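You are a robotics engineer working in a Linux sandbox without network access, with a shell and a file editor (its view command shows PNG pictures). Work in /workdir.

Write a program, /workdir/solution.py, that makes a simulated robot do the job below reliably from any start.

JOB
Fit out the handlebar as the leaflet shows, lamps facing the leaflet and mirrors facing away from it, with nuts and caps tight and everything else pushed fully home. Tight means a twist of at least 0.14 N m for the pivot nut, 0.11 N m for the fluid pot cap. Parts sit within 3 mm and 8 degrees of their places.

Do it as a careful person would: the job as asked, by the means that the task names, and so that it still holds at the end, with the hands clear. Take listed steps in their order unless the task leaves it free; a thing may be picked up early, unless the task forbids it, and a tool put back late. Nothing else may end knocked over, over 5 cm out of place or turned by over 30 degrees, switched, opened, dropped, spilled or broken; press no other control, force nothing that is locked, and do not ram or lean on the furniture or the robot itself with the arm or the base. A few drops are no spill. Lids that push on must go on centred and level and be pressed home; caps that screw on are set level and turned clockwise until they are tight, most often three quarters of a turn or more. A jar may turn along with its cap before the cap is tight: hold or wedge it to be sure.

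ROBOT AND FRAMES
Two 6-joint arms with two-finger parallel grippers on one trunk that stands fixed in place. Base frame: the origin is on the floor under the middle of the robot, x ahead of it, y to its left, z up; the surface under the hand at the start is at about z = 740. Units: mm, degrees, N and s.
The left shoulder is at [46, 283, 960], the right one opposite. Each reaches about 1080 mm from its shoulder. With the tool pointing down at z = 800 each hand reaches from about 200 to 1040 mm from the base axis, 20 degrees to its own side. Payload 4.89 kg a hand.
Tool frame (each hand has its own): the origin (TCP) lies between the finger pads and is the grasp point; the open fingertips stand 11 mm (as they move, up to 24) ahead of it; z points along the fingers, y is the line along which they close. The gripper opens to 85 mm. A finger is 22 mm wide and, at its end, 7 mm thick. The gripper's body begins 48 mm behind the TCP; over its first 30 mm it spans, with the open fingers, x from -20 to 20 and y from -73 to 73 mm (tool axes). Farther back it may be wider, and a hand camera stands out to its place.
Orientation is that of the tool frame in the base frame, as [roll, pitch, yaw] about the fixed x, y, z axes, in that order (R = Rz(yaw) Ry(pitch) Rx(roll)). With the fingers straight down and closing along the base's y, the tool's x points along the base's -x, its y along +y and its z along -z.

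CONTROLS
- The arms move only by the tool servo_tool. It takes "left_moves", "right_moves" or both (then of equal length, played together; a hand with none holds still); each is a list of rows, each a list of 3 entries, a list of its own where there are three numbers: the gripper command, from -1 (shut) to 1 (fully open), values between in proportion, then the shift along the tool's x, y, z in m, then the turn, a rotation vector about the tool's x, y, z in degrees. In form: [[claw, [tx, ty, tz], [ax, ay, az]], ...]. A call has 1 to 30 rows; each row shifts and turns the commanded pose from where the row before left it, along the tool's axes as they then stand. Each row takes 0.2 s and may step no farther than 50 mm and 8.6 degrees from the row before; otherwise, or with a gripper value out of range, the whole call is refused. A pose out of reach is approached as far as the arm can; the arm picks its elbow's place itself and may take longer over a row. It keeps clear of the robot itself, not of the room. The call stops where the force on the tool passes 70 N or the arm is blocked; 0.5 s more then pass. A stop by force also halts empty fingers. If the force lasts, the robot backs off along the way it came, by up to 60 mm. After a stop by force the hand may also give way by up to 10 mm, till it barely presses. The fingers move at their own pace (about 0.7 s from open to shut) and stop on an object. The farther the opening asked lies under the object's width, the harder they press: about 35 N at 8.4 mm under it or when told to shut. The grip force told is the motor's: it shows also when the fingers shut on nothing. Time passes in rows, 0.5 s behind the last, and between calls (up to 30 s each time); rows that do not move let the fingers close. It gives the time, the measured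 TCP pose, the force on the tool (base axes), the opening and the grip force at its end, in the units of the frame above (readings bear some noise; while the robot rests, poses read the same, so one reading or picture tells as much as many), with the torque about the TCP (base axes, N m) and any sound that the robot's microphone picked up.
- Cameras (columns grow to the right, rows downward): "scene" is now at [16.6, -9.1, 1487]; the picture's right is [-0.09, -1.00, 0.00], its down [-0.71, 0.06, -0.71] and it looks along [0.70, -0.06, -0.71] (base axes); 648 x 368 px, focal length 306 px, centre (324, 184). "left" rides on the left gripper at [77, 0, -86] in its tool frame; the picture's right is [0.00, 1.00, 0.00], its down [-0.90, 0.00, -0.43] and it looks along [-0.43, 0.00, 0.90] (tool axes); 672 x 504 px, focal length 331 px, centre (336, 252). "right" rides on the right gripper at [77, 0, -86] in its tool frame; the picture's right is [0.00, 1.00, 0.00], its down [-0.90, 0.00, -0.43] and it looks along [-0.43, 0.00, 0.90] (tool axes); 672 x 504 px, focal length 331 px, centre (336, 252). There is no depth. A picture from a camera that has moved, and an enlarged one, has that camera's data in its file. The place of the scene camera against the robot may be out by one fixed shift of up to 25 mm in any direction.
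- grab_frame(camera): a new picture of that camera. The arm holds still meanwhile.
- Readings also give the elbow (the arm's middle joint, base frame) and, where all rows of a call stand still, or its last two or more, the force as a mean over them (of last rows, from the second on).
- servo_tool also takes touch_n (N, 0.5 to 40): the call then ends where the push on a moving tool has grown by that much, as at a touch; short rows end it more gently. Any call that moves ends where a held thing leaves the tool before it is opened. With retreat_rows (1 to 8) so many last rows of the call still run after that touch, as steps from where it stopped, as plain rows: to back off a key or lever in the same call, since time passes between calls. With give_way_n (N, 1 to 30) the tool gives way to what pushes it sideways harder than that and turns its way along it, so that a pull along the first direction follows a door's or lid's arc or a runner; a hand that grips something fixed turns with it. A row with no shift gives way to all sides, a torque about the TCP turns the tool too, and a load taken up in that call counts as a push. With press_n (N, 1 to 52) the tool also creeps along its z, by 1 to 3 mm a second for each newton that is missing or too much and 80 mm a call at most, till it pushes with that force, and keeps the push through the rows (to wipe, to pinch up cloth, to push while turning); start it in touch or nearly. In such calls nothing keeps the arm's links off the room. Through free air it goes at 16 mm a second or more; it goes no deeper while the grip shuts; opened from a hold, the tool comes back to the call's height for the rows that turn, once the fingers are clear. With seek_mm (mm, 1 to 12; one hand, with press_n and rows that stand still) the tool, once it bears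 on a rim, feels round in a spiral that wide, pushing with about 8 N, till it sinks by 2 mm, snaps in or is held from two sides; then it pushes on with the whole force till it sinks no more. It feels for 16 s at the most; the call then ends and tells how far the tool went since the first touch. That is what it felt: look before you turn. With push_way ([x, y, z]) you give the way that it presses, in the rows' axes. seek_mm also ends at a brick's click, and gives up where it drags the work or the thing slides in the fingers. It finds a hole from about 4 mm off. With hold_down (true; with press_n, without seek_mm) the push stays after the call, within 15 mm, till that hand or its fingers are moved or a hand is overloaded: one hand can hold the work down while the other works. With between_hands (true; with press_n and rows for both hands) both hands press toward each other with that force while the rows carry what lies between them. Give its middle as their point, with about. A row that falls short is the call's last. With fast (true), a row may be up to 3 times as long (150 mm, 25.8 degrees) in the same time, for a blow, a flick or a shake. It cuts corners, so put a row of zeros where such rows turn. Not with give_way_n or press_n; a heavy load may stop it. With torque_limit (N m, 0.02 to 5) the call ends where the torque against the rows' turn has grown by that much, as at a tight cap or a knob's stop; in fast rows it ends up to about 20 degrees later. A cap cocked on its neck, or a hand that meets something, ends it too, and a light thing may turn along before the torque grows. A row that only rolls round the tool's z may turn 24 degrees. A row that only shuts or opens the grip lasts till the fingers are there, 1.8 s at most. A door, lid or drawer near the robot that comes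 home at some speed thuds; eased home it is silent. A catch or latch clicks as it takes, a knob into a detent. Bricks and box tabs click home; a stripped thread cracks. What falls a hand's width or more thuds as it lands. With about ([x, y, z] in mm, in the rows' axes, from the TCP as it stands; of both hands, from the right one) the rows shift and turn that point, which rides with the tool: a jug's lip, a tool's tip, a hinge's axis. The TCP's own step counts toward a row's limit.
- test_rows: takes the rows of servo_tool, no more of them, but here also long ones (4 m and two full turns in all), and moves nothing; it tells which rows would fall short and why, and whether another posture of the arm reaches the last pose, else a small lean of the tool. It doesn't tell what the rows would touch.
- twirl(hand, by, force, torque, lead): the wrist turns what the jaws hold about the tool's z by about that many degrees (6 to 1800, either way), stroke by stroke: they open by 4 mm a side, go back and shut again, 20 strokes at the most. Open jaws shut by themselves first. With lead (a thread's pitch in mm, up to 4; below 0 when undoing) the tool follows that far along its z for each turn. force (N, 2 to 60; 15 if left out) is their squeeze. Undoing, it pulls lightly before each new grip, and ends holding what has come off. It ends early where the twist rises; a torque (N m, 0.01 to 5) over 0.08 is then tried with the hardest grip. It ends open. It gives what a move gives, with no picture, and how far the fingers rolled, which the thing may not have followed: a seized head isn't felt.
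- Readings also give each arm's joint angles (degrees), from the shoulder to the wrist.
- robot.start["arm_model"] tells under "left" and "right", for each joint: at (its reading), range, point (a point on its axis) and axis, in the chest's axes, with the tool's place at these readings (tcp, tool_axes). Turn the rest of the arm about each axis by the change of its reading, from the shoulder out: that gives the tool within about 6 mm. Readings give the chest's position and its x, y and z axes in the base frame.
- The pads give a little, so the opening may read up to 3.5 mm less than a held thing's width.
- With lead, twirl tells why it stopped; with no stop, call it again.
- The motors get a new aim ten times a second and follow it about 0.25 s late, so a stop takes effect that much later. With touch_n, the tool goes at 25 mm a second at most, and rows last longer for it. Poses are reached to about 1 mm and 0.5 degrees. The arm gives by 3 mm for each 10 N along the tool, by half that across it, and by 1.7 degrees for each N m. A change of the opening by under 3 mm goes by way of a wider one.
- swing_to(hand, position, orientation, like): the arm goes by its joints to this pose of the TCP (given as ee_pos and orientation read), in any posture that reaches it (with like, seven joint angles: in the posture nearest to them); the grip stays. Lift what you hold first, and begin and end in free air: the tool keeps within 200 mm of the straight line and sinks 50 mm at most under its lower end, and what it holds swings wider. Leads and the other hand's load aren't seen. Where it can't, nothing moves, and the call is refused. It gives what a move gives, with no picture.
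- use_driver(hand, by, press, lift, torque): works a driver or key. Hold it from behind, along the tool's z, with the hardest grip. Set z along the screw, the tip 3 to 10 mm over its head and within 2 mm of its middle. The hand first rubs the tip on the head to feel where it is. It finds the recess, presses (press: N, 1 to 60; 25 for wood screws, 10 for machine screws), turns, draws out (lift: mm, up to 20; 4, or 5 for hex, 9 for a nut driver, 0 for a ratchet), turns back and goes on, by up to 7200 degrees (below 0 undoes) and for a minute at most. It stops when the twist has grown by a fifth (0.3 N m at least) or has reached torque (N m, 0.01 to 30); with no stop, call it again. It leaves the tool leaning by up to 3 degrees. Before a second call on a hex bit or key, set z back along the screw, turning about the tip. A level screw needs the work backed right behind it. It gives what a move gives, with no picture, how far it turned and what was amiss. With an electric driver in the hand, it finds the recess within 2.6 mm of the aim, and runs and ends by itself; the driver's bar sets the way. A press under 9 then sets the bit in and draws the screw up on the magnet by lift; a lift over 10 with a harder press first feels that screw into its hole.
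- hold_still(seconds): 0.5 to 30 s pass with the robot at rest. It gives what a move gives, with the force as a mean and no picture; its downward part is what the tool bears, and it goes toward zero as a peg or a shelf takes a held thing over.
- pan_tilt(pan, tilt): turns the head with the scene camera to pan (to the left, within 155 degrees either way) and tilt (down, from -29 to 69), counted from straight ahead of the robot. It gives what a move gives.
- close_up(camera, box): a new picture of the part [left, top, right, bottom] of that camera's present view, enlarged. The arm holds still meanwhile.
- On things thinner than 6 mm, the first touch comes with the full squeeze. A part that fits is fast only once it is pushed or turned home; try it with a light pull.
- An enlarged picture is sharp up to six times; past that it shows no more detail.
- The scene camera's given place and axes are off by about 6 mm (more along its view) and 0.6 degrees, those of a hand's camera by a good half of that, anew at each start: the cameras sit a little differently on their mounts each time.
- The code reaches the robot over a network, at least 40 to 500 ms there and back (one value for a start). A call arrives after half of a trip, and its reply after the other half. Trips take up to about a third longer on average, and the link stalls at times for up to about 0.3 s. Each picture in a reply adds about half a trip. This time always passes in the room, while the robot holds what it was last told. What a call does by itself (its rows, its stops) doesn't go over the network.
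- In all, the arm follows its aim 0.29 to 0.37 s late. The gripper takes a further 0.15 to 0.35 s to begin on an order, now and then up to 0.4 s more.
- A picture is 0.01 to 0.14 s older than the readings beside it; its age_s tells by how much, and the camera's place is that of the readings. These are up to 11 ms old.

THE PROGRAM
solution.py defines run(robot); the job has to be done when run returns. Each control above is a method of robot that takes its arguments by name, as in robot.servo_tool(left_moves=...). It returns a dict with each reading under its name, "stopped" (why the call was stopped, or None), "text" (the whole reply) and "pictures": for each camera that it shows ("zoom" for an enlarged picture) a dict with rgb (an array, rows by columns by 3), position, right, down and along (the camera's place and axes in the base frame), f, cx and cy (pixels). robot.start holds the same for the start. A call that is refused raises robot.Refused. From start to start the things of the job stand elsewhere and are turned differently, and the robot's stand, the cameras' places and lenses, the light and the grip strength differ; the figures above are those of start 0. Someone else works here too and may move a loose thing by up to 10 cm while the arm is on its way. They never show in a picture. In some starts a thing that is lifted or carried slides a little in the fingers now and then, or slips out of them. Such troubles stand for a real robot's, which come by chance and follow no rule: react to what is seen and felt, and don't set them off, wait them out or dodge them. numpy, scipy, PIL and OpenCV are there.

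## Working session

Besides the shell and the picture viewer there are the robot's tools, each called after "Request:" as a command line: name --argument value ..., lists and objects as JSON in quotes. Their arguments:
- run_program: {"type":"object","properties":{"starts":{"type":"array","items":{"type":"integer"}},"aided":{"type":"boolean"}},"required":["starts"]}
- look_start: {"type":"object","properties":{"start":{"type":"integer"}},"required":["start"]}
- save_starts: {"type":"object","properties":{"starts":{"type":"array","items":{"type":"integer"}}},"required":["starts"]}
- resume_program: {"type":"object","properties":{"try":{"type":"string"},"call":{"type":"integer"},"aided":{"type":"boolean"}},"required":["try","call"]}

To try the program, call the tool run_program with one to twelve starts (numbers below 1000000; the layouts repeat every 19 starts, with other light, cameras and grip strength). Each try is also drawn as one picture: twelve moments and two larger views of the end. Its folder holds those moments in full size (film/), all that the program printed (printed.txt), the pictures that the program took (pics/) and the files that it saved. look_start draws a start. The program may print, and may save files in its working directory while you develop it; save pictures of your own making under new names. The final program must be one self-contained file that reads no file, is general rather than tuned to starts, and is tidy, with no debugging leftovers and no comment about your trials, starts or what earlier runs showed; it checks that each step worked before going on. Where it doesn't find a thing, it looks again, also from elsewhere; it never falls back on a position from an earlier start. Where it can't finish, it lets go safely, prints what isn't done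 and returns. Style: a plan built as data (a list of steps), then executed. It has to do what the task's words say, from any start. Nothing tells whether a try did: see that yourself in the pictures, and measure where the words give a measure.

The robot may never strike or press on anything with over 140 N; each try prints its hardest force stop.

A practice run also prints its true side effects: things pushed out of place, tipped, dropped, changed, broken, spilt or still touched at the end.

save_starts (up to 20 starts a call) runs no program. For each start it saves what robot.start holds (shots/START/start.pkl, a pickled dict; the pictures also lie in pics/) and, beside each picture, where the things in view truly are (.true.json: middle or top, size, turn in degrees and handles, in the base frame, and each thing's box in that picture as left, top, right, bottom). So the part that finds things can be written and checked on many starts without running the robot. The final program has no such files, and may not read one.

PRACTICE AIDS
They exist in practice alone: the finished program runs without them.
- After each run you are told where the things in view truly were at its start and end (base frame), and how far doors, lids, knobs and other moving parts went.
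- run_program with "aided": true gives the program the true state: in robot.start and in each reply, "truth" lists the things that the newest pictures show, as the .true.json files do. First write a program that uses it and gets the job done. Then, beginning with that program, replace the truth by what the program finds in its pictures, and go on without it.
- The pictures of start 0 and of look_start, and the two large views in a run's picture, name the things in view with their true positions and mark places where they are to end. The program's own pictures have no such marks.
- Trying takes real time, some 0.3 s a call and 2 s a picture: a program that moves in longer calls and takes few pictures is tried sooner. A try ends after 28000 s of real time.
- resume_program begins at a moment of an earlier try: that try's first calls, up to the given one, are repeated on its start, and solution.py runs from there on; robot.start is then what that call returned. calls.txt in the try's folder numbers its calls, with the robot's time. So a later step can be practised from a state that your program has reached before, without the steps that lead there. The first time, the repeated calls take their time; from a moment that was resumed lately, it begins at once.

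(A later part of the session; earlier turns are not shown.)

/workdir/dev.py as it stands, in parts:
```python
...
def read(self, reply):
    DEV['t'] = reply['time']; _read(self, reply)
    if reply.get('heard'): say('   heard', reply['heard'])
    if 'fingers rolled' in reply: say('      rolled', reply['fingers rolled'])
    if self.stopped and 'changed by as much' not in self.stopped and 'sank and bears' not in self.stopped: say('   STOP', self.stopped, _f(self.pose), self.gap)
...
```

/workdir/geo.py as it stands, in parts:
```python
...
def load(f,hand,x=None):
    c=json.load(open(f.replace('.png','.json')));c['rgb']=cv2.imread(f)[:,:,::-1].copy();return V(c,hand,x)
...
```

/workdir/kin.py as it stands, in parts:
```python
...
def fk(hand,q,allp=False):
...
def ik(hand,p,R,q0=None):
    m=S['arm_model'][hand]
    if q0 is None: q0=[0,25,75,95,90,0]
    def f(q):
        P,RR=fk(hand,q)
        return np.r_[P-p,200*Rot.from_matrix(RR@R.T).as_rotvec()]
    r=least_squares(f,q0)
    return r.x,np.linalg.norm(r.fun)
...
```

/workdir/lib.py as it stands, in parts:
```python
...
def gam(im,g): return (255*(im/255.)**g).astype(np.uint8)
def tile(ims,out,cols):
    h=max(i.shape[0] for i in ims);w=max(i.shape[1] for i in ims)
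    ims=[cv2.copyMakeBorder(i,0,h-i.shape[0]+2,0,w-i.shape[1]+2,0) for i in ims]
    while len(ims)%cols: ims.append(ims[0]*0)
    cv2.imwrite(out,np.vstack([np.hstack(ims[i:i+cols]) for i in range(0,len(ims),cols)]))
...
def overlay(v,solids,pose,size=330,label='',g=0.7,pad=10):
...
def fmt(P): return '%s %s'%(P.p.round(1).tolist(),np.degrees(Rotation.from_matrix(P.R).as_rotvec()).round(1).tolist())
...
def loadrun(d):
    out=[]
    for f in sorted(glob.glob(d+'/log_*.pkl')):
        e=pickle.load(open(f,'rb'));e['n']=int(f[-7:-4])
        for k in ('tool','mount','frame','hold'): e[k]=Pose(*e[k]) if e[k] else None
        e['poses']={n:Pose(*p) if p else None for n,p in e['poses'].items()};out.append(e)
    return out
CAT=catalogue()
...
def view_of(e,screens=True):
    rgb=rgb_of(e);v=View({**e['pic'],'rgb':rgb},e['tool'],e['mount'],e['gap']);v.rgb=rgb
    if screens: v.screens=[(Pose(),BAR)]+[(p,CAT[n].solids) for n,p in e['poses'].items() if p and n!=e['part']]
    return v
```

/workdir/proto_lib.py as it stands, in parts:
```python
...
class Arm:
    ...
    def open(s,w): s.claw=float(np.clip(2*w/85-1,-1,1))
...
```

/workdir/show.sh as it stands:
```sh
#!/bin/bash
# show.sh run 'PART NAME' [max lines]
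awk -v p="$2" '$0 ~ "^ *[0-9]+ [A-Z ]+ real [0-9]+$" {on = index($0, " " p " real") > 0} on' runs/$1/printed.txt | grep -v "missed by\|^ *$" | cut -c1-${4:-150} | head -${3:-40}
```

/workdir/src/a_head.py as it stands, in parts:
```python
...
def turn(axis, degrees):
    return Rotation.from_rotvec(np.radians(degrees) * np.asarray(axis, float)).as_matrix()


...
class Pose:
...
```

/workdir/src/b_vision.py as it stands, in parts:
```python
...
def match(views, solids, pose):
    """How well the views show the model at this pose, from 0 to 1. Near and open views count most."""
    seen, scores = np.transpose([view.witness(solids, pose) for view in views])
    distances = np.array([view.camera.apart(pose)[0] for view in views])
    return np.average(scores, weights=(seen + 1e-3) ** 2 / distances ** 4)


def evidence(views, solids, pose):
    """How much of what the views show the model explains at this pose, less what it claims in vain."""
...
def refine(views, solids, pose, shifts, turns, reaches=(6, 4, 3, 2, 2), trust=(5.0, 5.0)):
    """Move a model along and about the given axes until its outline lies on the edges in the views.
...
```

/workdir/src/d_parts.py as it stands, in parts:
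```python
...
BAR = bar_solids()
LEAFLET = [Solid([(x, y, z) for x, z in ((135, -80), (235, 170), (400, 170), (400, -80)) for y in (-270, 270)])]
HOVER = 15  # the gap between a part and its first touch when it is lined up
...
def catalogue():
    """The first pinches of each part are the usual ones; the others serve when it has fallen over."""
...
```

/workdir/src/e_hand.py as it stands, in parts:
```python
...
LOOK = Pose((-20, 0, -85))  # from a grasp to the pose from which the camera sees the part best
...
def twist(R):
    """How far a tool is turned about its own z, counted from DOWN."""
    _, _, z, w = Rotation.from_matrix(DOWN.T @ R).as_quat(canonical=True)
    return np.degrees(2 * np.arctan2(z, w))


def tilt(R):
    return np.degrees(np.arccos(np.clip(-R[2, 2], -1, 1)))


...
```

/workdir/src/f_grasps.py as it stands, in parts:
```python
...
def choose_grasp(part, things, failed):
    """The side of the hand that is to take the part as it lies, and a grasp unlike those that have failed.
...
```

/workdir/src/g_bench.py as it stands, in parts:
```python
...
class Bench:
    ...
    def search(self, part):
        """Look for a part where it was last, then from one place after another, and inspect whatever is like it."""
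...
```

```bash
cd /workdir; grep -n -m3 "" runs/024_start10/calls.txt | cut -c1-300; awk '$2>=575 && $2<=640' runs/024_start10/calls.txt | cut -c1-260 | head -20; ./show.sh 024_start10 'KEY' 60 170; ./show.sh 024_start28 'HEADLAMP' 40 170;  ./show.sh 024_start25 'LEFT SWITCH POD' 22 170
```

```text
1:1 4.4 s servo_tool
2:2 8.2 s servo_tool
3:3 8.4 s grab_frame
198 578.9 s servo_tool
199 579.1 s grab_frame
200 579.5 s close_up
201 583.6 s servo_tool
202 583.8 s grab_frame
203 584.2 s close_up
204 605.5 s servo_tool
205 611.6 s servo_tool
206 614.7 s servo_tool
207 617.8 s servo_tool
208 620.9 s servo_tool
209 624.0 s servo_tool
210 627.1 s servo_tool
211 630.3 s servo_tool
212 633.4 s servo_tool
213 636.6 s servo_tool
214 639.7 s servo_tool
 756 KEY real 1369
 760    #87 sight true [580.0, -40.0, 769.0] -90.0 0 minus est [0.3, -0.4, -0.7]
 760    sighted left [-159.5, -0.1, -94.0] [0.0, 0.0, 0.1] grasp cost 0.0 tilt 0 twist 89
 767    #88 note_looks true [580.0, -40.0, 769.0] -90.0 0 minus est [-0.5, -0.1, -0.7]
 767    looks 0.53 [0.2, -0.1, -0.8] [-0.1, 0.1, 0.0]
 770    picked gap 7.7
 773    heard thud
 773    DROPPED at [-77.0, -1.0, 27.0]
key: dropped
 778    SEARCH key
 796    inspected #95 [-71.0, 5.0, -96.0] -> [-104.9, -0.0, -93.8] [-0.8, 92.6, 2.0] down [1.0, -0.01, 0.04] cpu 4
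 806    #96 sight true [659.0, -39.0, 744.0] -89.0 90 minus est [0.7, 0.2, -1.3]
 806    sighted left [-105.2, 0.4, -93.8] [-0.8, 92.6, 2.1] grasp cost 240.0 tilt 27 twist -1
 813    #97 note_looks true [659.0, -37.0, 744.0] -88.0 90 minus est [1.1, 0.3, -1.3]
 813    looks 0.45 [-0.2, 0.2, -0.1] [-0.1, 0.6, -0.4]
 816    picked gap 24.9
 816    SET DOWN None
 821    #98 measure_hold true [633.0, -79.0, 766.0] -120.0 87 minus est [0.5, -0.3, -1.7]
 828    laid [-128.1, -27.3, -94.5] [23.6, 87.6, -23.5] down [1.0, -0.0, -0.0]
 828    SEARCH key
 846    inspected #105 [-101.0, -42.0, -96.0] -> [-128.1, -26.3, -95.5] [24.1, 87.6, -24.1] down [1.0, -0.0, -0.0] cpu 4
 856    #106 sight true [633.0, -79.0, 744.0] -120.0 90 minus est [1.2, -0.8, -0.7]
 856    sighted left [-128.1, -26.7, -95.5] [23.3, 87.8, -23.3] grasp cost 225.0 tilt 15 twist 29
 863    #107 note_looks true [633.0, -78.0, 744.0] -120.0 90 minus est [0.9, 0.2, -0.6]
 863    looks 0.82 [-0.1, 0.3, 0.2] [-0.2, 0.5, 0.3]
 866    picked gap 24.9
 866    SET DOWN None
 869    heard thud
 869    STOP stopped in row 8 (left hand): the held thing left the tool; the commanded pose is now the measured one [-118.5, -42.6, 38.7] [78.4, 146.7, -9.9] 0.0
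key: stopped in row 8 (left hand): the held thing left the tool; the commanded pose is now the measured one
 873    SEARCH key
 891    inspected #114 [-123.0, -25.0, -96.0] -> [-151.2, -12.0, -95.7] [19.8, 88.4, -19.8] down [1.0, -0.0, -0.0] cpu 3
 900    #115 sight true [611.0, -62.0, 744.0] -115.0 90 minus est [1.2, -0.1, -0.5]
 900    sighted left [-151.0, -12.2, -95.7] [19.5, 88.5, -19.5] grasp cost 162.0 tilt 0 twist 24
 908    #116 note_looks true [611.0, -61.0, 744.0] -115.0 90 minus est [0.5, -0.1, -0.4]
 908    looks 0.69 [0.7, 0.3, 0.5] [0.1, 0.9, 0.1]
 911    picked gap 25.2
 911    SET DOWN None
 915    #117 measure_hold true [617.0, -76.0, 769.0] 180.0 90 minus est [-0.2, -0.4, -0.1]
 922    laid [-121.9, -13.0, -95.6] [69.2, 69.3, -69.2] down [1.0, 0.0, -0.0]
 922    SEARCH key
 941    inspected #124 [-121.0, -44.0, -96.0] -> [-121.6, -12.2, -95.9] [69.4, 69.2, -69.4] down [1.0, -0.0, -0.0] cpu 3
key: the arm fell short of its aim
key: the arm fell short of its aim
key: the arm fell short of its aim
key: the arm fell short of its aim
key: the arm fell short of its aim
key: the arm fell short of its aim
key: the arm fell short of its aim
key: the arm fell short of its aim
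FAILED key the key would not go on
1206 HEADLAMP real 1820
1211    sighted left [-81.9, 338.4, -94.0] [0.0, 0.0, 0.4] grasp cost 0.0 tilt 0 twist 89
1218    looks 0.81 [1.0, -0.4, -0.2] [0.3, -1.1, -0.6]
1221    picked gap 39.4
1224    heard thud
1224    DROPPED at [-36.0, 227.0, 74.0]
headlamp: dropped
1228    SEARCH headlamp
1250    inspected #209 [-142.0, 291.0, -78.0] -> [-103.8, 263.9, -86.1] [-66.9, -37.6, 37.8] down [-0.12, 0.96, -0.26] cpu 12
1268    sighted left [-104.3, 263.5, -86.1] [-67.1, -37.2, 37.3] grasp cost 62.0 tilt 45 twist 43
1276    looks 0.76 [0.6, -0.0, -0.0] [-0.1, -0.4, -1.2]
1278    picked gap 39.0
headlamp: the arm fell short of its aim
headlamp: the arm fell short of its aim
1287    SET DOWN [-104.3, 263.5, -86.1] [-67.1, -37.2, 37.3]
1299    laid [-104.3, 262.4, -86.0] [-67.2, -37.1, 37.1] down [-0.12, 0.96, -0.26]
1299    SEARCH headlamp
1319    inspected #219 [-142.0, 295.0, -84.0] -> [-103.6, 262.5, -86.3] [-67.2, -37.1, 37.1] down [-0.12, 0.96, -0.26] cpu 13
1339    sighted left [-104.4, 262.2, -86.3] [-67.3, -36.8, 36.7] grasp cost 62.0 tilt 45 twist 44
1346    looks 0.78 [0.6, -0.2, -0.3] [0.1, -0.4, -1.0]
1349    picked gap 39.3
headlamp: the arm fell short of its aim
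headlamp: the arm fell short of its aim
1356    SET DOWN [-104.4, 262.2, -86.3] [-67.3, -36.8, 36.7]
1370    laid [-104.9, 261.0, -86.3] [-67.2, -37.0, 36.8] down [-0.12, 0.96, -0.26]
1370    SEARCH headlamp
1389    inspected #229 [-142.0, 294.0, -84.0] -> [-104.3, 260.9, -86.4] [-67.1, -37.3, 37.4] down [-0.12, 0.96, -0.26] cpu 12
1408    sighted left [-104.5, 259.9, -86.4] [-67.3, -36.8, 36.7] grasp cost 62.0 tilt 45 twist 44
1415    looks 0.77 [0.6, -0.4, 0.6] [0.1, -0.5, -0.2]
1418    picked gap 39.0
headlamp: the arm fell short of its aim
headlamp: the arm fell short of its aim
1425    SET DOWN [-104.5, 259.9, -86.4] [-67.3, -36.8, 36.7]
1437    laid [-105.5, 259.7, -85.9] [-67.3, -36.9, 36.4] down [-0.12, 0.96, -0.26]
1437    SEARCH headlamp
1457    inspected #239 [-144.0, 287.0, -75.0] -> [-106.2, 259.1, -86.8] [-67.4, -36.5, 36.4] down [-0.12, 0.96, -0.26] cpu 12
1475    sighted left [-106.1, 258.6, -86.8] [-67.4, -36.5, 36.3] grasp cost 62.0 tilt 45 twist 44
1483    looks 0.78 [0.6, -0.4, 0.1] [0.5, -0.5, 0.0]
1485    picked gap 38.9
headlamp: the arm fell short of its aim
 366 LEFT SWITCH POD real 567
 375    #42 sight true [584.0, 117.0, 764.0] -153.0 90 minus est [0.7, 0.6, -0.5]
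 375    sighted left [-154.4, 157.6, -78.0] [0.0, 0.0, 27.1] grasp cost 0.0 tilt 0 twist 62
 382    #43 note_looks true [584.0, 117.0, 764.0] -153.0 90 minus est [-0.1, 0.3, -0.5]
 382    looks 0.92 [0.1, 0.4, 0.0] [-1.0, 0.2, 0.3]
 385    picked gap 48.0
 388    heard thud
 388    DROPPED at [-122.0, 192.0, 70.0]
left switch pod: dropped
 393    SEARCH left switch pod
 416    inspected #50 [-205.0, 10.0, -84.0] -> [-204.3, 14.6, -74.3] [175.8, -38.3, 0.3] down [-0.0, 0.0, 1.0] cpu 15
 441    #51 sight true [534.0, -25.0, 764.0] 156.0 90 minus est [0.1, 0.0, 0.6]
 441    sighted left [-204.2, 15.0, -74.3] [175.8, -38.4, 0.3] grasp cost 200.0 tilt 60 twist 114
 449    #52 note_looks true [534.0, -25.0, 764.0] 156.0 90 minus est [-0.8, 0.0, 0.5]
 449    looks 0.77 [-0.2, -0.2, 0.3] [-1.0, 0.0, 0.4]
 451    picked gap 48.2
 451    SET DOWN None
 457    #53 measure_hold true [575.0, -226.0, 781.0] 180.0 0 minus est [-0.8, 0.2, -0.4]
 464    laid [-162.9, -182.8, -84.2] [90.1, 0.3, 0.1] down [0.0, -1.0, 0.0]
 464    SEARCH left switch pod
 489    inspected #60 [-164.0, -184.0, -84.0] -> [-163.0, -182.8, -84.4] [90.0, 0.1, 0.1] down [-0.0, -1.0, -0.0] cpu 16
left switch pod: the arm fell short of its aim
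```

```bash
cd /workdir; python3 -c "
import pickle,numpy as np
S=pickle.load(open('shots/0/start.pkl','rb'))
print(S.keys())
for h in ('left','right'):
    m=S['arm_model'][h]
    for k,v in m.items(): print(h,k,v)
"; cat t_meet.py; cat t_ik.py | head -30
```

```text
dict_keys(['stopped', 'text', 'time', 'left_ee_pos', 'left_orientation', 'left_force', 'left_moment', 'left_finger_gap', 'left_finger_force', 'left_joint angles', 'left_elbow', 'right_ee_pos', 'right_orientation', 'right_force', 'right_moment', 'right_finger_gap', 'right_finger_force', 'right_joint angles', 'right_elbow', 'chest position', 'chest axes', 'head pan, tilt', 'pictures', 'arm_model'])
left at [5.74, -4.03, 0.0, 92.88, 88.86, 90.0, 5.74]
left range [[-170.0, 170.0], [-95.0, 112.0], [0.0, 0.0], [2.0, 164.0], [-66.0, 273.0], [-170.0, 170.0], [-175.0, 175.0]]
left point [[60.0, 420.0, 0.0], [46.2, 282.7, 0.0], [46.2, 282.7, 0.0], [29.6, 416.0, 424.0], [419.6, 376.8, 431.8], [406.9, 250.4, 431.8], [506.4, 240.4, 331.8]]
left axis [[0.0, 0.0, -1.0], [0.1001, 0.995, 0.0], [0.0, 0.0, 0.0], [0.1001, 0.995, 0.0], [-0.1001, -0.995, 0.0], [0.995, -0.1001, 0.0], [0.0, 0.0001, 1.0]]
left slides [False, False, False, False, False, False, False]
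left tcp [506.4, 240.4, 189.7]
left tool_axes [[-1.0, 0.0, 0.0], [0.0, 1.0, -0.0001], [0.0, -0.0001, -1.0]]
right at [12.35, 3.39, 0.0, 96.36, 99.75, 90.0, 12.35]
right range [[-170.0, 170.0], [-95.0, 112.0], [0.0, 0.0], [2.0, 164.0], [-66.0, 273.0], [-170.0, 170.0], [-175.0, 175.0]]
right point [[60.0, -420.0, 0.0], [30.5, -285.2, 0.0], [30.5, -285.2, 0.0], [83.0, -407.8, 424.3], [460.4, -325.2, 357.8], [433.3, -201.1, 357.8], [531.0, -179.7, 257.8]]
right axis [[0.0, 0.0, 1.0], [-0.2138, 0.9769, 0.0], [0.0, 0.0, 0.0], [-0.2138, 0.9769, 0.0], [0.2138, -0.9769, 0.0], [-0.9769, -0.2138, 0.0], [0.0, 0.0, -1.0]]
right slides [False, False, False, False, False, False, False]
right tcp [531.0, -179.7, 115.8]
right tool_axes [[-1.0, 0.0, 0.0], [0.0, 1.0, 0.0], [0.0, 0.0, -1.0]]
from lib import *
from t_grasp import truth_parts,ORDER
import time
parts=truth_parts(0)
for n in ORDER:
    p=parts[n];th=[(Pose(),BAR),(Pose(),LEAFLET)]+[(q.pose,q.solids) for q in parts.values() if q is not p and q.pose is not None]
    _,g=choose_grasp(p,th,[]);t=time.time()
    c=way_over(p.pose@g.tool@BACK+LIFT*Z,(p.home-p.way*(p.run+HOVER))@g.tool,th,np.vstack([gripper_skin(round(g.width)),g.tool.inverse().place(p.skin)]),-40)
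    print(n,'carry',[round(x.p[2]) for x in c],'%.1fs'%(time.time()-t))
    if n in('right lever','left mirror'):
        for r in p.rests:
            for h in (0,180):
                p.pose=Pose((-120,190*p.side,0),turn(Z,h))@r;t=time.time()
                try: side,g=choose_grasp(p,th,[])
                except Trouble as e: print('   ',(-r.R[2]).round(1),h,e);continue
                s='    %s h%d side %d cost %d at %s tilt %d twist %d low %.1f'%((-r.R[2]).round(1),h,side,g.cost,g.tool.p.round(),tilt((p.pose@g.tool).R),twist((p.pose@g.tool).R),lowest(p.pose@g.tool,[g.width]))
                if side!=p.side:
                    _,P,k=choose_meeting(p,g,th);s+=' | giver z %s twist %d taker z %s twist %d cost %d'%((P@g.tool).R[:,2].round(1),twist((P@g.tool).R),(P@k.tool).R[:,2].round(1),twist((P@k.tool).R),k.cost)
                print(s,'%.1fs'%(time.time()-t))
    p.pose=p.home
from kin import *
from lib import turn,X,Y,Z,DOWN,outward
for name,p in (('left',[740,88,890]),('left',[800,30,870]),('right',[740,-168,890]),('left',[688,-40,855]),('left',[600,100,760])):
  for t in (0,30,45,60):
    R=turn(Y,t)@DOWN
    for back in (0,85):
        P=np.array(p)-R[:,2]*back+(0,0,100 if back else 0)
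        q,e=ik(name,P,R);_,_,pts=fk(name,q,True)
        print(name,p,t,back,'z',R[:,2].round(2),q.round(0),round(e,1),'wrist',pts[3].round(0))
```

```bash
cd /workdir; cat > t_short.py <<'E'
from lib import *
from kin import fk,ik
def rv(p,r): return Pose(p,Rotation.from_rotvec(np.radians(r)).as_matrix())
def case(run,name,pose,home=False):
    L=[e for e in loadrun('runs/'+run) if e['part']==name];e=L[-1]
    parts=catalogue()
    for n,p in e['poses'].items(): parts[n].pose=p
    p=parts[name];p.pose=pose
    th=[(Pose(),BAR),(Pose(),LEAFLET)]+[(q.pose,q.solids) for q in parts.values() if q is not p and q.pose is not None]
    side,g=choose_grasp(p,th,[]);tool=p.pose@g.tool
    h='left' if side==1 else 'right'
    print(run,name,h,'cost',g.cost,'tool z',tool.R[:,2].round(2),'x',tool.R[:,0].round(2),'tilt %d twist %d'%(tilt(tool.R),twist(tool.R)))
    Ts=[tool,tool@LOOK,tool@LOOK+Z*(125-(tool@LOOK).p[2])]
    if home:
        t=(p.home-p.way*(p.run+HOVER))@g.tool;Ts=[t,t+60*Z];print(' home z',t.R[:,2].round(2),'x',t.R[:,0].round(2))
    for T in Ts:
        W=e['frame']@T;q,r=ik(h,W.p,W.R);_,_,pts=fk(h,q,True);print('   ',W.p.round(),q.round(),round(r,1),'wrist',pts[3].round(),pts[4].round(),pts[5].round())
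case('024_start10','right lever',rv([-102.8,-124.5,-90.1],[3.8,-89.9,-4.2]))
case('024_start10','key',rv([-121.6,-12.2,-95.9],[69.4,69.2,-69.4]))
case('024_start28','headlamp',rv([-104.3,263.5,-86.1],[-67.1,-37.2,37.3]),True)
case('024_start25','left switch pod',rv([-163.0,-182.8,-84.4],[90,0.1,0.1]))
E
timeout 500 python3 t_short.py
```

```text
024_start10 right lever left cost 30.0 tool z [-0.    0.09 -1.  ] x [0.   1.   0.09] tilt 5 twist 90
    [ 631. -246.  770.] [ 42.  71.  32.  99.  94. -49.] 0.0 wrist [ 641. -107. 1017.] [ 556. -201. 1017.] [ 631. -259.  911.]
    [ 631. -274.  853.] [ 43.  80.  -0.  77.  94. -47.] 0.2 wrist [ 644. -134. 1100.] [ 557. -227. 1100.] [ 630. -286.  994.]
    [ 631. -274.  966.] [ 43.  73.  -0.  73.  93. -48.] 16.2 wrist [ 628. -115. 1204.] [ 541. -208. 1204.] [ 619. -272. 1104.]
024_start10 key left cost 150.0 tool z [ 0.    0.87 -0.5 ] x [0.   0.5  0.87] tilt 59 twist 90
    [ 618. -103.  764.] [ 44.  90.  -0.  44. 130. -30.] 17.7 wrist [ 638. -158.  966.] [ 549. -248.  966.] [ 604. -214.  841.]
    [ 618. -187.  789.] [ 48.  87.  -0.  52. 129. -34.] 60.1 wrist [ 597. -194.  998.] [ 503. -279.  998.] [ 574. -264.  877.]
    [ 618. -187.  965.] [ 49.  76.  -0.  44. 132. -37.] 75.1 wrist [ 578. -180. 1160.] [ 482. -264. 1160.] [ 562. -254. 1044.]
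024_start28 headlamp left cost 62.0 tool z [ 0.59 -0.4  -0.7 ] x [-0.48  0.53 -0.7 ] tilt 45 twist 43
 home z [-0.    0.5  -0.87] x [-0.    0.87  0.5 ]
    [799. -50. 921.] [ 30.  77.  -0.  68. 116. -59.] 28.2 wrist [ 742.   12. 1148.] [ 678.  -98. 1148.] [ 773. -103. 1043.]
    [799. -50. 981.] [ 30.  73.  -0.  66. 116. -60.] 37.6 wrist [ 730.   19. 1202.] [ 665.  -91. 1202.] [ 764.  -98. 1101.]
024_start25 left switch pod left cost 110.0 tool z [-0.    0.87 -0.5 ] x [-0.    0.5   0.87] tilt 60 twist 89
    [ 575. -236.  774.] [ 52.  88.  -0.  54. 127. -32.] 73.8 wrist [ 557. -228.  989.] [ 457. -306.  989.] [ 527. -299.  867.]
    [ 575. -319.  799.] [ 55.  86.  -0.  63. 127. -37.] 119.4 wrist [ 521. -253. 1012.] [ 417. -325. 1012.] [ 501. -340.  899.]
    [ 575. -319.  965.] [ 56.  76.  -0.  57. 131. -40.] 134.0 wrist [ 502. -239. 1154.] [ 397. -311. 1154.] [ 490. -331. 1048.]
```

```bash
cd /workdir; cat > t_v.py <<'E'
from lib import *
import sys
run=sys.argv[1];ims=[]
for n in sys.argv[2:]:
    e=pickle.load(open('runs/%s/log_%03d.pkl'%(run,int(n)),'rb'));im=gam(cv2.imdecode(e['jpg'],1),0.8)
    im=cv2.resize(im,(560,420));cv2.putText(im,'%s %s %s'%(n,e['tag'],e['part']),(3,14),0,.5,(255,0,255));ims.append(im)
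    for t in e['truth'] or []:
        if e['part'] and e['part'].split()[-1] in t['name']: print(n,t['name'],t['centre'],t['yaw'],t['tilt'])
tile(ims,'pics/v.png',3 if len(ims)>4 else 2)
E
python3 t_v.py 024_start25 171 173 175 176 181 183
```

```text
171 brake lever [661.0, 140.0, 755.0] 92.0 180
171 brake lever [655.0, -228.0, 755.0] -91.0 0
173 brake lever [661.0, 140.0, 755.0] 92.0 180
173 brake lever [655.0, -228.0, 755.0] -91.0 0
175 brake lever [661.0, 140.0, 755.0] 92.0 180
175 brake lever [655.0, -228.0, 755.0] -91.0 0
176 brake lever [661.0, 140.0, 755.0] 92.0 180
176 brake lever [655.0, -228.0, 755.0] -91.0 0
181 brake lever [661.0, 140.0, 755.0] 92.0 180
181 brake lever [655.0, -228.0, 755.0] -91.0 0
183 brake lever [661.0, 140.0, 755.0] 92.0 180
183 brake lever [655.0, -228.0, 755.0] -91.0 0
```

View /workdir/pics/v.png

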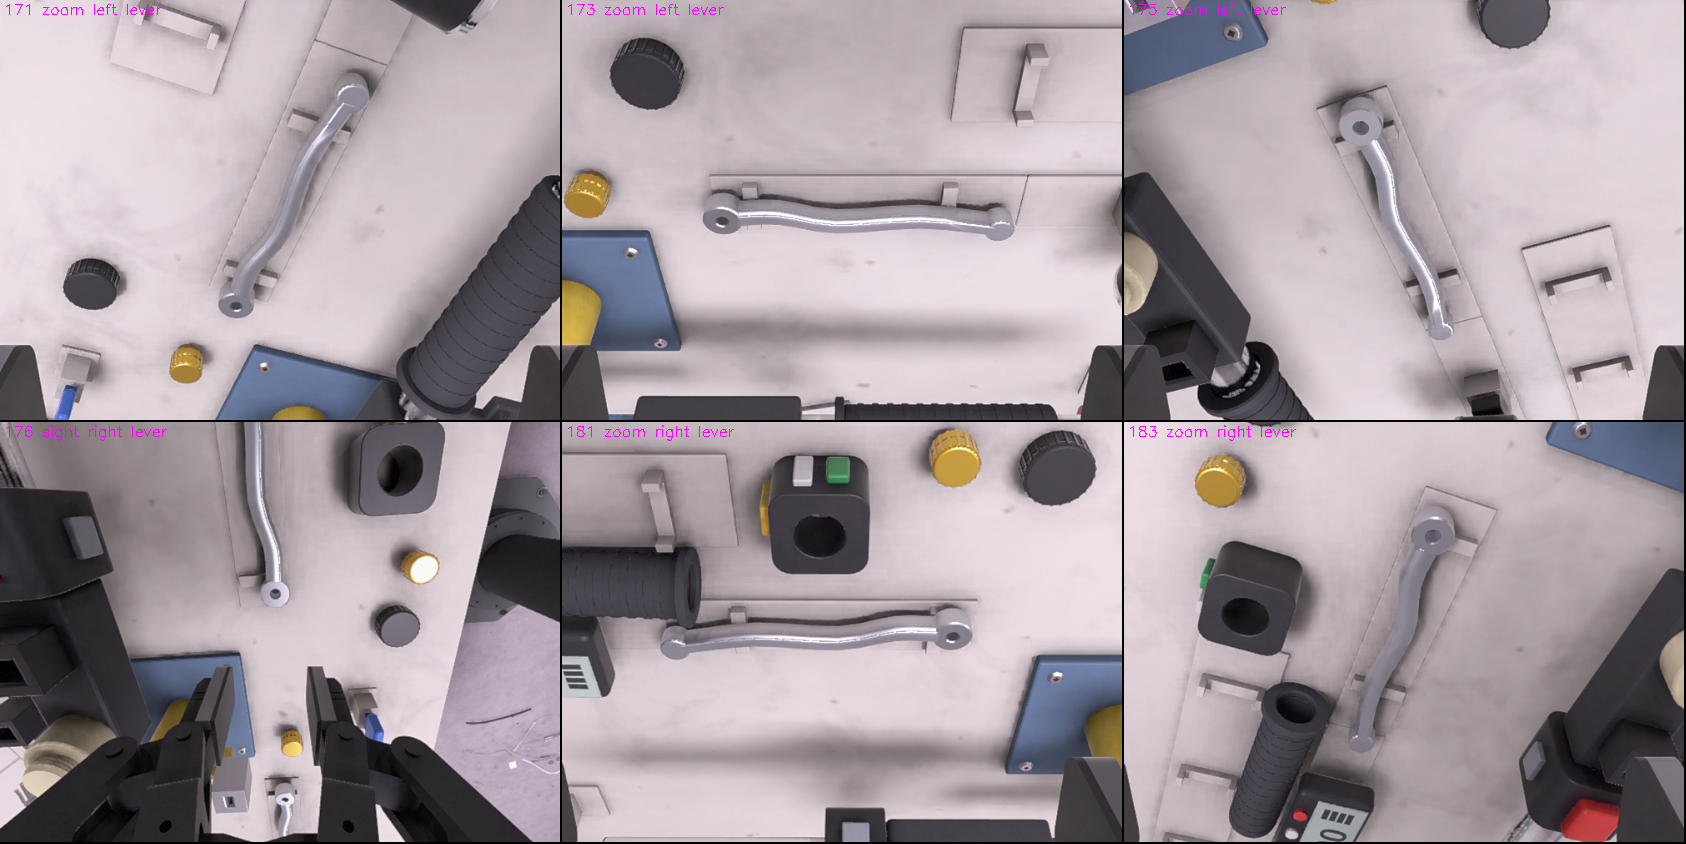

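```bash
cd /workdir; grep -n "left the tool\|SLID" runs/01[1-9]*/printed.txt runs/02*/printed.txt | cut -c1-210; grep -h "survey" runs/02*/printed.txt | awk 'NR%2==0' | cut -c1-70
```

```text
runs/016_start29/printed.txt:68: 345    STOP stopped in row 9 (left hand): the held thing left the tool; the commanded pose is now the measured one [-84.2, 113.7, 4.2] [-127.2, -127.3, -0.1] 0.0
runs/016_start29/printed.txt:69:left lever: stopped in row 9 (left hand): the held thing left the tool; the commanded pose is now the measured one
runs/016_start29/printed.txt:107: 557    STOP stopped in row 1 (right hand): the held thing left the tool; the commanded pose is now the measured one [-156.8, -123.2, 6.5] [85.7, 111.8, 52.0] 0.1
runs/016_start29/printed.txt:108:right lever: stopped in row 1 (right hand): the held thing left the tool; the commanded pose is now the measured one
runs/018_start29/printed.txt:25: 558    STOP stopped in row 17 (right hand): the held thing left the tool; the commanded pose is now the measured one [-157.8, -188.0, -45.4] [-100.4, 96.0, -48.3] 0.2
runs/018_start29/printed.txt:26:right lever: stopped in row 17 (right hand): the held thing left the tool; the commanded pose is now the measured one
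runs/022_start69/printed.txt:260:1251    SLID [0.1, -0.0, -1.1] [0.0, -0.2, -0.0]
runs/024_start10/printed.txt:12: 134    SLID [0.1, -0.0, 5.7] [-0.0, 0.1, 0.0]
runs/024_start10/printed.txt:198: 869    STOP stopped in row 8 (left hand): the held thing left the tool; the commanded pose is now the measured one [-118.5, -42.6, 38.7] [78.4, 146.7, -9.9] 0.0
runs/024_start10/printed.txt:199:key: stopped in row 8 (left hand): the held thing left the tool; the commanded pose is now the measured one
runs/024_start10/printed.txt:354:1575    SLID [0.5, -0.0, 2.7] [0.0, -0.4, 0.0]
runs/024_start25/printed.txt:210:1127    STOP stopped in row 9 (left hand): the held thing left the tool; the commanded pose is now the measured one [-83.3, 114.9, 7.0] [127.4, 126.3, -0.4] 0.1
runs/024_start25/printed.txt:211:left lever: stopped in row 9 (left hand): the held thing left the tool; the commanded pose is now the measured one
runs/024_start25/printed.txt:395:2049    SLID [0.3, -0.0, 1.9] [0.0, -0.2, -0.0]
runs/024_start26/printed.txt:261:1210    SLID [-1.1, -0.0, -0.1] [-0.0, 0.7, -0.0]
```

```bash
cd /workdir; cat > t_drops.py <<'E'
from lib import *
import re
TR={'pod':'switch pod','grip':'ribbed grip','weight':'weight','lever':'lever','nut':'nut','cap':'cap','key':'key','display':'display','indicator':'indicator','headlamp':'headl','mirror':'mirror'}
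for d in sorted(glob.glob('runs/024_*')):
    txt=open(d+'/printed.txt').read();secs=re.split(r'\n(?= *\d+ [A-Z ]+ real \d+\n)',txt)
    for s in secs[1:]:
        m=re.search(r'DROPPED at (.*)',s)
        if not m: continue
        name=re.match(r' *\d+ ([A-Z ]+) real',s)[1].lower()
        ins=re.findall(r'inspected #(\d+) .*?-> (\[.*?\]) \[.*?\] down (\[.*?\])',s)
        err=re.findall(r'\n'+name+': (.*)',s)
        print(d[-2:],name,'at',m[1],'->',ins[0] if ins else None,'FAIL '+err[-1][:25] if 'FAILED' in s else 'ok')
E
python3 t_drops.py
```

```text
10 left switch pod at [-141.0, 205.0, 69.0] -> ('48', '[8.1, 37.1, -79.5]', '[-0.99, 0.15, 0.04]') FAIL the fingers cannot get at
10 left lever at [55.0, 130.0, 42.0] -> ('73', '[47.4, 244.5, -67.7]', '[0.99, -0.05, 0.13]') FAIL the fingers cannot get at
10 key at [-77.0, -1.0, 27.0] -> ('95', '[-104.9, -0.0, -93.8]', '[1.0, -0.01, 0.04]') FAIL the arm fell short of its
10 left cap at [-100.0, 24.0, 32.0] -> ('133', '[-100.1, 30.6, -99.9]', '[-0.0, -0.0, -1.0]') ok
10 right cap at [-46.0, -77.0, 57.0] -> ('145', '[-194.0, -76.9, -86.8]', '[0.0, -0.0, 1.0]') ok
10 left indicator at [58.0, 71.0, 14.0] -> ('210', '[67.1, -34.5, -87.3]', '[1.0, -0.0, -0.0]') FAIL the fingers cannot get at
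22 right weight at [-1.0, -325.0, 42.0] -> None FAIL it is not to be seen
22 left weight at [-40.0, 348.0, 41.0] -> ('130', '[-78.0, 380.6, -74.8]', '[-0.0, 1.0, -0.0]') FAIL it does not sit in the fi
22 left lever at [56.0, 129.0, 30.0] -> ('376', '[-44.6, 59.7, -97.4]', '[1.0, -0.0, -0.06]') FAIL the fingers cannot get at
22 right nut at [24.0, -101.0, 69.0] -> ('391', '[40.7, -115.6, -80.3]', '[0.0, -0.0, 1.0]') FAIL the fingers cannot get at
22 right cap at [-65.0, -69.0, 74.0] -> ('410', '[-114.2, -28.9, -84.8]', '[0.71, 0.71, -0.0]') ok
22 left mirror at [61.0, 335.0, 57.0] -> None FAIL it is not to be seen
23 left grip at [-40.0, 354.0, 65.0] -> ('32', '[-185.1, 320.9, -81.7]', '[0.71, 0.03, -0.71]') ok
23 left weight at [1.0, 327.0, 12.0] -> None FAIL it is not to be seen
23 right lever at [-64.0, -118.0, 54.0] -> ('163', '[-77.1, -105.8, -86.3]', '[1.0, 0.06, -0.0]') FAIL the fingers cannot get at
23 key at [-95.0, 1.0, 28.0] -> ('178', '[-69.7, 13.1, -95.6]', '[1.0, -0.0, -0.0]') ok
23 headlamp at [-79.0, 338.0, 74.0] -> ('230', '[-183.1, 182.8, -87.5]', '[-0.2, -0.94, -0.28]') ok
23 left mirror at [3.0, 129.0, 57.0] -> None FAIL it is not to be seen
25 right switch pod at [-87.0, -258.0, 71.0] -> ('24', '[-128.3, -197.7, -83.9]', '[-0.0, 1.0, -0.0]') ok
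25 left switch pod at [-122.0, 192.0, 70.0] -> ('50', '[-204.3, 14.6, -74.3]', '[-0.0, 0.0, 1.0]') FAIL the arm fell short of its
25 right grip at [-140.0, -310.0, 68.0] -> ('73', '[-123.1, -304.6, -82.5]', '[0.71, -0.03, -0.71]') FAIL the fingers cannot get at
25 right weight at [0.0, -325.0, -1.0] -> None FAIL it is not to be seen
25 key at [-75.0, 1.0, 26.0] -> ('198', '[-98.1, 15.6, -97.1]', '[0.98, 0.02, -0.2]') FAIL the arm fell short of its
25 left cap at [-24.0, 81.0, 73.0] -> ('247', '[-63.2, 74.1, -83.1]', '[0.15, 0.25, 0.96]') ok
26 right switch pod at [-18.0, -317.0, 70.0] -> ('24', '[145.0, -188.0, -78.0]', '[0.0, -0.0, 1.0]') FAIL the fingers cannot get at
26 right lever at [-39.0, -120.0, 53.0] -> ('57', '[-85.6, -97.7, -91.3]', '[0.24, 0.01, -0.97]') FAIL the fingers cannot get at
26 key at [-52.0, 0.0, 28.0] -> ('105', '[-42.1, 12.2, -97.0]', '[1.0, -0.0, -0.0]') FAIL the fingers cannot get at
26 display at [-58.0, -242.0, 81.0] -> ('120', '[13.4, -289.8, -66.3]', '[0.0, -0.0, 1.0]') FAIL the fingers cannot get at
26 left indicator at [59.0, 72.0, 13.0] -> ('134', '[-126.1, 161.4, -86.2]', '[-1.0, -0.0, -0.0]') ok
26 right mirror at [77.0, -378.0, 35.0] -> None FAIL it is not to be seen
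28 left grip at [-0.0, 373.0, 67.0] -> ('76', '[25.3, 1.5, -85.8]', '[-0.04, -0.01, -1.0]') FAIL the fingers cannot get at
28 right grip at [-80.0, -337.0, 67.0] -> ('85', '[-122.9, -311.6, -82.3]', '[0.71, -0.03, -0.71]') FAIL the fingers cannot get at
28 left weight at [-99.0, 380.0, 42.0] -> ('98', '[-114.6, 402.2, -78.4]', '[-0.0, 1.0, -0.0]') ok
28 right nut at [-196.0, -111.0, 44.0] -> ('119', '[-206.2, -113.9, -90.1]', '[-0.71, 0.71, 0.0]') ok
28 right cap at [-1.0, -80.0, 74.0] -> ('187', '[-85.3, -369.6, -87.4]', '[0.71, 0.7, 0.1]') FAIL the fingers cannot get at
28 headlamp at [-36.0, 227.0, 74.0] -> ('209', '[-103.8, 263.9, -86.1]', '[-0.12, 0.96, -0.26]') FAIL the arm fell short of its
```

```bash
cd /workdir; for d in runs/016* runs/022* runs/024*; do r=$(basename $d); echo $r; for s in LEFT RIGHT; do ./show.sh $r "$s LEVER" 60 130 | grep "measure_hold\|picked\|left the tool" | head -4 | cut -c1-110; done; done | head -90; sed -n 60,82p runs/016_start29/printed.txt | cut -c1-150
```

```text
016_start20
 387    picked gap 21.1
 424    picked gap 20.9
016_start27
 313    picked gap 20.6
 347    picked gap 20.7
016_start29
 345    STOP stopped in row 9 (left hand): the held thing left the tool; the commanded pose is now the measure
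left lever: stopped in row 9 (left hand): the held thing left the tool; the commanded pose is now the measured
 403    picked gap 21.1
 474    picked gap 11.8
 546    picked gap 12.0
 557    STOP stopped in row 1 (right hand): the held thing left the tool; the commanded pose is now the measur
right lever: stopped in row 1 (right hand): the held thing left the tool; the commanded pose is now the measur
016_start31
022_start58
 334    picked gap 20.9
 337    #42 measure_hold true [799.0, 161.0, 876.0] 92.0 180 minus est [-1.0, -0.1, 0.6]
 366    picked gap 20.8
 369    #46 measure_hold true [798.0, -243.0, 876.0] -91.0 1 minus est [-0.1, -0.6, 0.2]
022_start59
 335    picked gap 21.2
 339    #42 measure_hold true [801.0, 163.0, 877.0] 91.0 180 minus est [-0.4, 0.9, 0.7]
 371    picked gap 21.0
 374    #46 measure_hold true [800.0, -240.0, 876.0] -92.0 0 minus est [0.1, -0.1, 0.3]
022_start61
 408    picked gap 20.7
 411    #46 measure_hold true [799.0, 162.0, 877.0] 91.0 179 minus est [0.4, 0.7, -0.9]
 445    picked gap 21.0
 448    #50 measure_hold true [800.0, -240.0, 877.0] -92.0 0 minus est [0.3, 0.7, -0.1]
022_start69
 323    picked gap 20.9
 326    #42 measure_hold true [799.0, 162.0, 877.0] 91.0 180 minus est [-0.1, 0.9, 0.8]
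 354    picked gap 20.8
 357    #46 measure_hold true [798.0, -241.0, 874.0] -91.0 1 minus est [-0.1, -0.4, -1.0]
024_start10
 477    picked gap 20.8
024_start22
1760    picked gap 21.0
2072    picked gap 20.8
2076    #379 measure_hold true [799.0, -241.0, 877.0] -91.0 0 minus est [0.3, -0.2, -1.0]
024_start23
 954    picked gap 20.8
024_start25
1127    STOP stopped in row 9 (left hand): the held thing left the tool; the commanded pose is now the measure
left lever: stopped in row 9 (left hand): the held thing left the tool; the commanded pose is now the measured
024_start26
 378    picked gap 21.0
 382    #47 measure_hold true [800.0, 162.0, 876.0] 91.0 180 minus est [-0.3, 1.4, -0.7]
 414    picked gap 20.7
024_start28
 597    picked gap 20.5
 601    #105 measure_hold true [800.0, 161.0, 874.0] 92.0 179 minus est [-0.4, -0.1, 0.1]
 631    picked gap 21.0
 635    #109 measure_hold true [801.0, -239.0, 876.0] -91.0 0 minus est [-0.4, 0.2, 0.3]
 324    heard snap
 324    feel [0.3, 0.1, -1.0] F [1, 1, -1] gap 31.6 S
 326    press [0.3, 0.1, -1.1] F [-3, 18, 1] gap 31.6 
 331    #39 let_go true [740.0, 264.0, 840.0] 180.0 90 minus est 
 331 LEFT LEVER real 556
 335    #40 sight true [660.0, 148.0, 755.0] 90.0 180 minus est [-0.7, 0.2, -0.7]
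 335    sighted [-83.1, 114.4, -91.0] [0.0, 0.0, 0.1] grasp cost 0.0 tilt 0 twist 89
 341    #41 pick_up true [661.0, 148.0, 755.0] 91.0 180 minus est [0.4, 0.9, -0.8]
 345    STOP stopped in row 9 (left hand): the held thing left the tool; the commanded pose is now the measured one [-84.2, 113.7, 4.2] [-127.2, -127.
left lever: stopped in row 9 (left hand): the held thing left the tool; the commanded pose is now the measured one
 349    SEARCH left lever
 353    #42 search true [630.0, -237.0, 748.0] -90.0 90 minus est [630.0, -237.0, 748.0]
 374    #43 search true [630.0, -237.0, 748.0] -90.0 90 minus est [630.0, -237.0, 748.0]
 378    #44 search true [630.0, -237.0, 748.0] -90.0 90 minus est [630.0, -237.0, 748.0]
 378    found [-82.6, 110.7, -91.0] [0.0, 0.0, -0.3] match 0.84
 393    #45 sight true [661.0, 144.0, 755.0] 91.0 180 minus est [-0.5, 0.8, -1.0]
 393    sighted [-82.3, 110.5, -91.5] [0.6, -1.4, 0.3] grasp cost 0.0 tilt 1 twist 89
 399    #46 pick_up true [661.0, 144.0, 755.0] 92.0 180 minus est [0.5, 1.0, -0.6]
 403    picked gap 21.1
 406    #47 check_hold true [801.0, 161.0, 868.0] 91.0 178 minus est [0.9, 0.5, -0.6]
 409    feel [0.2, -0.1, -0.3] F [-2, -2, 4] gap 21.1 
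 410    press [0.1, -0.1, -0.7] F [-3, -1, 17] gap 20.6 
 417    #48 let_go true [801.0, 160.0, 835.0] 90.0 174 minus est 
```

```bash
cd /workdir; cat > t_lev2.py <<'E'
from lib import *
L={e['n']:e for e in loadrun('runs/024_start25')}
ims=[]
for name,ns,P in (('left lever',(171,173,175),Pose((-81.5,107.7,-91),turn(Z,1.5))),('right lever',(179,181,183),Pose((-88.5,-114.8,-91)))):
    p=CAT[name];V=[view_of(L[n]) for n in ns]
    lev=refine(V,p.solids,P,np.eye(3),[Z],(8,5,3,2));lean=refine(V,p.solids,lev,np.eye(3),np.eye(3),(12,8,5,3,2),(5,10))
    print(fmt(lev),evidence(V,p.solids,lev),fmt(lean),evidence(V,p.solids,lean))
    for v in V: ims.append(overlay(v,p.solids,lev,560,g=1))
tile(ims,'pics/v.png',3)
E
python3 t_lev2.py
```

```text
[-81.2, 107.8, -91.3] [0.0, 0.0, 1.2] 176.40963015206177 [-81.1, 107.8, -91.7] [0.4, 7.4, 1.6] 205.7337765436546
[-88.3, -115.0, -91.1] [0.0, 0.0, -0.1] 182.30999536683993 [-89.1, -114.9, -91.0] [-0.5, 13.3, -0.4] 224.11362977492817
```

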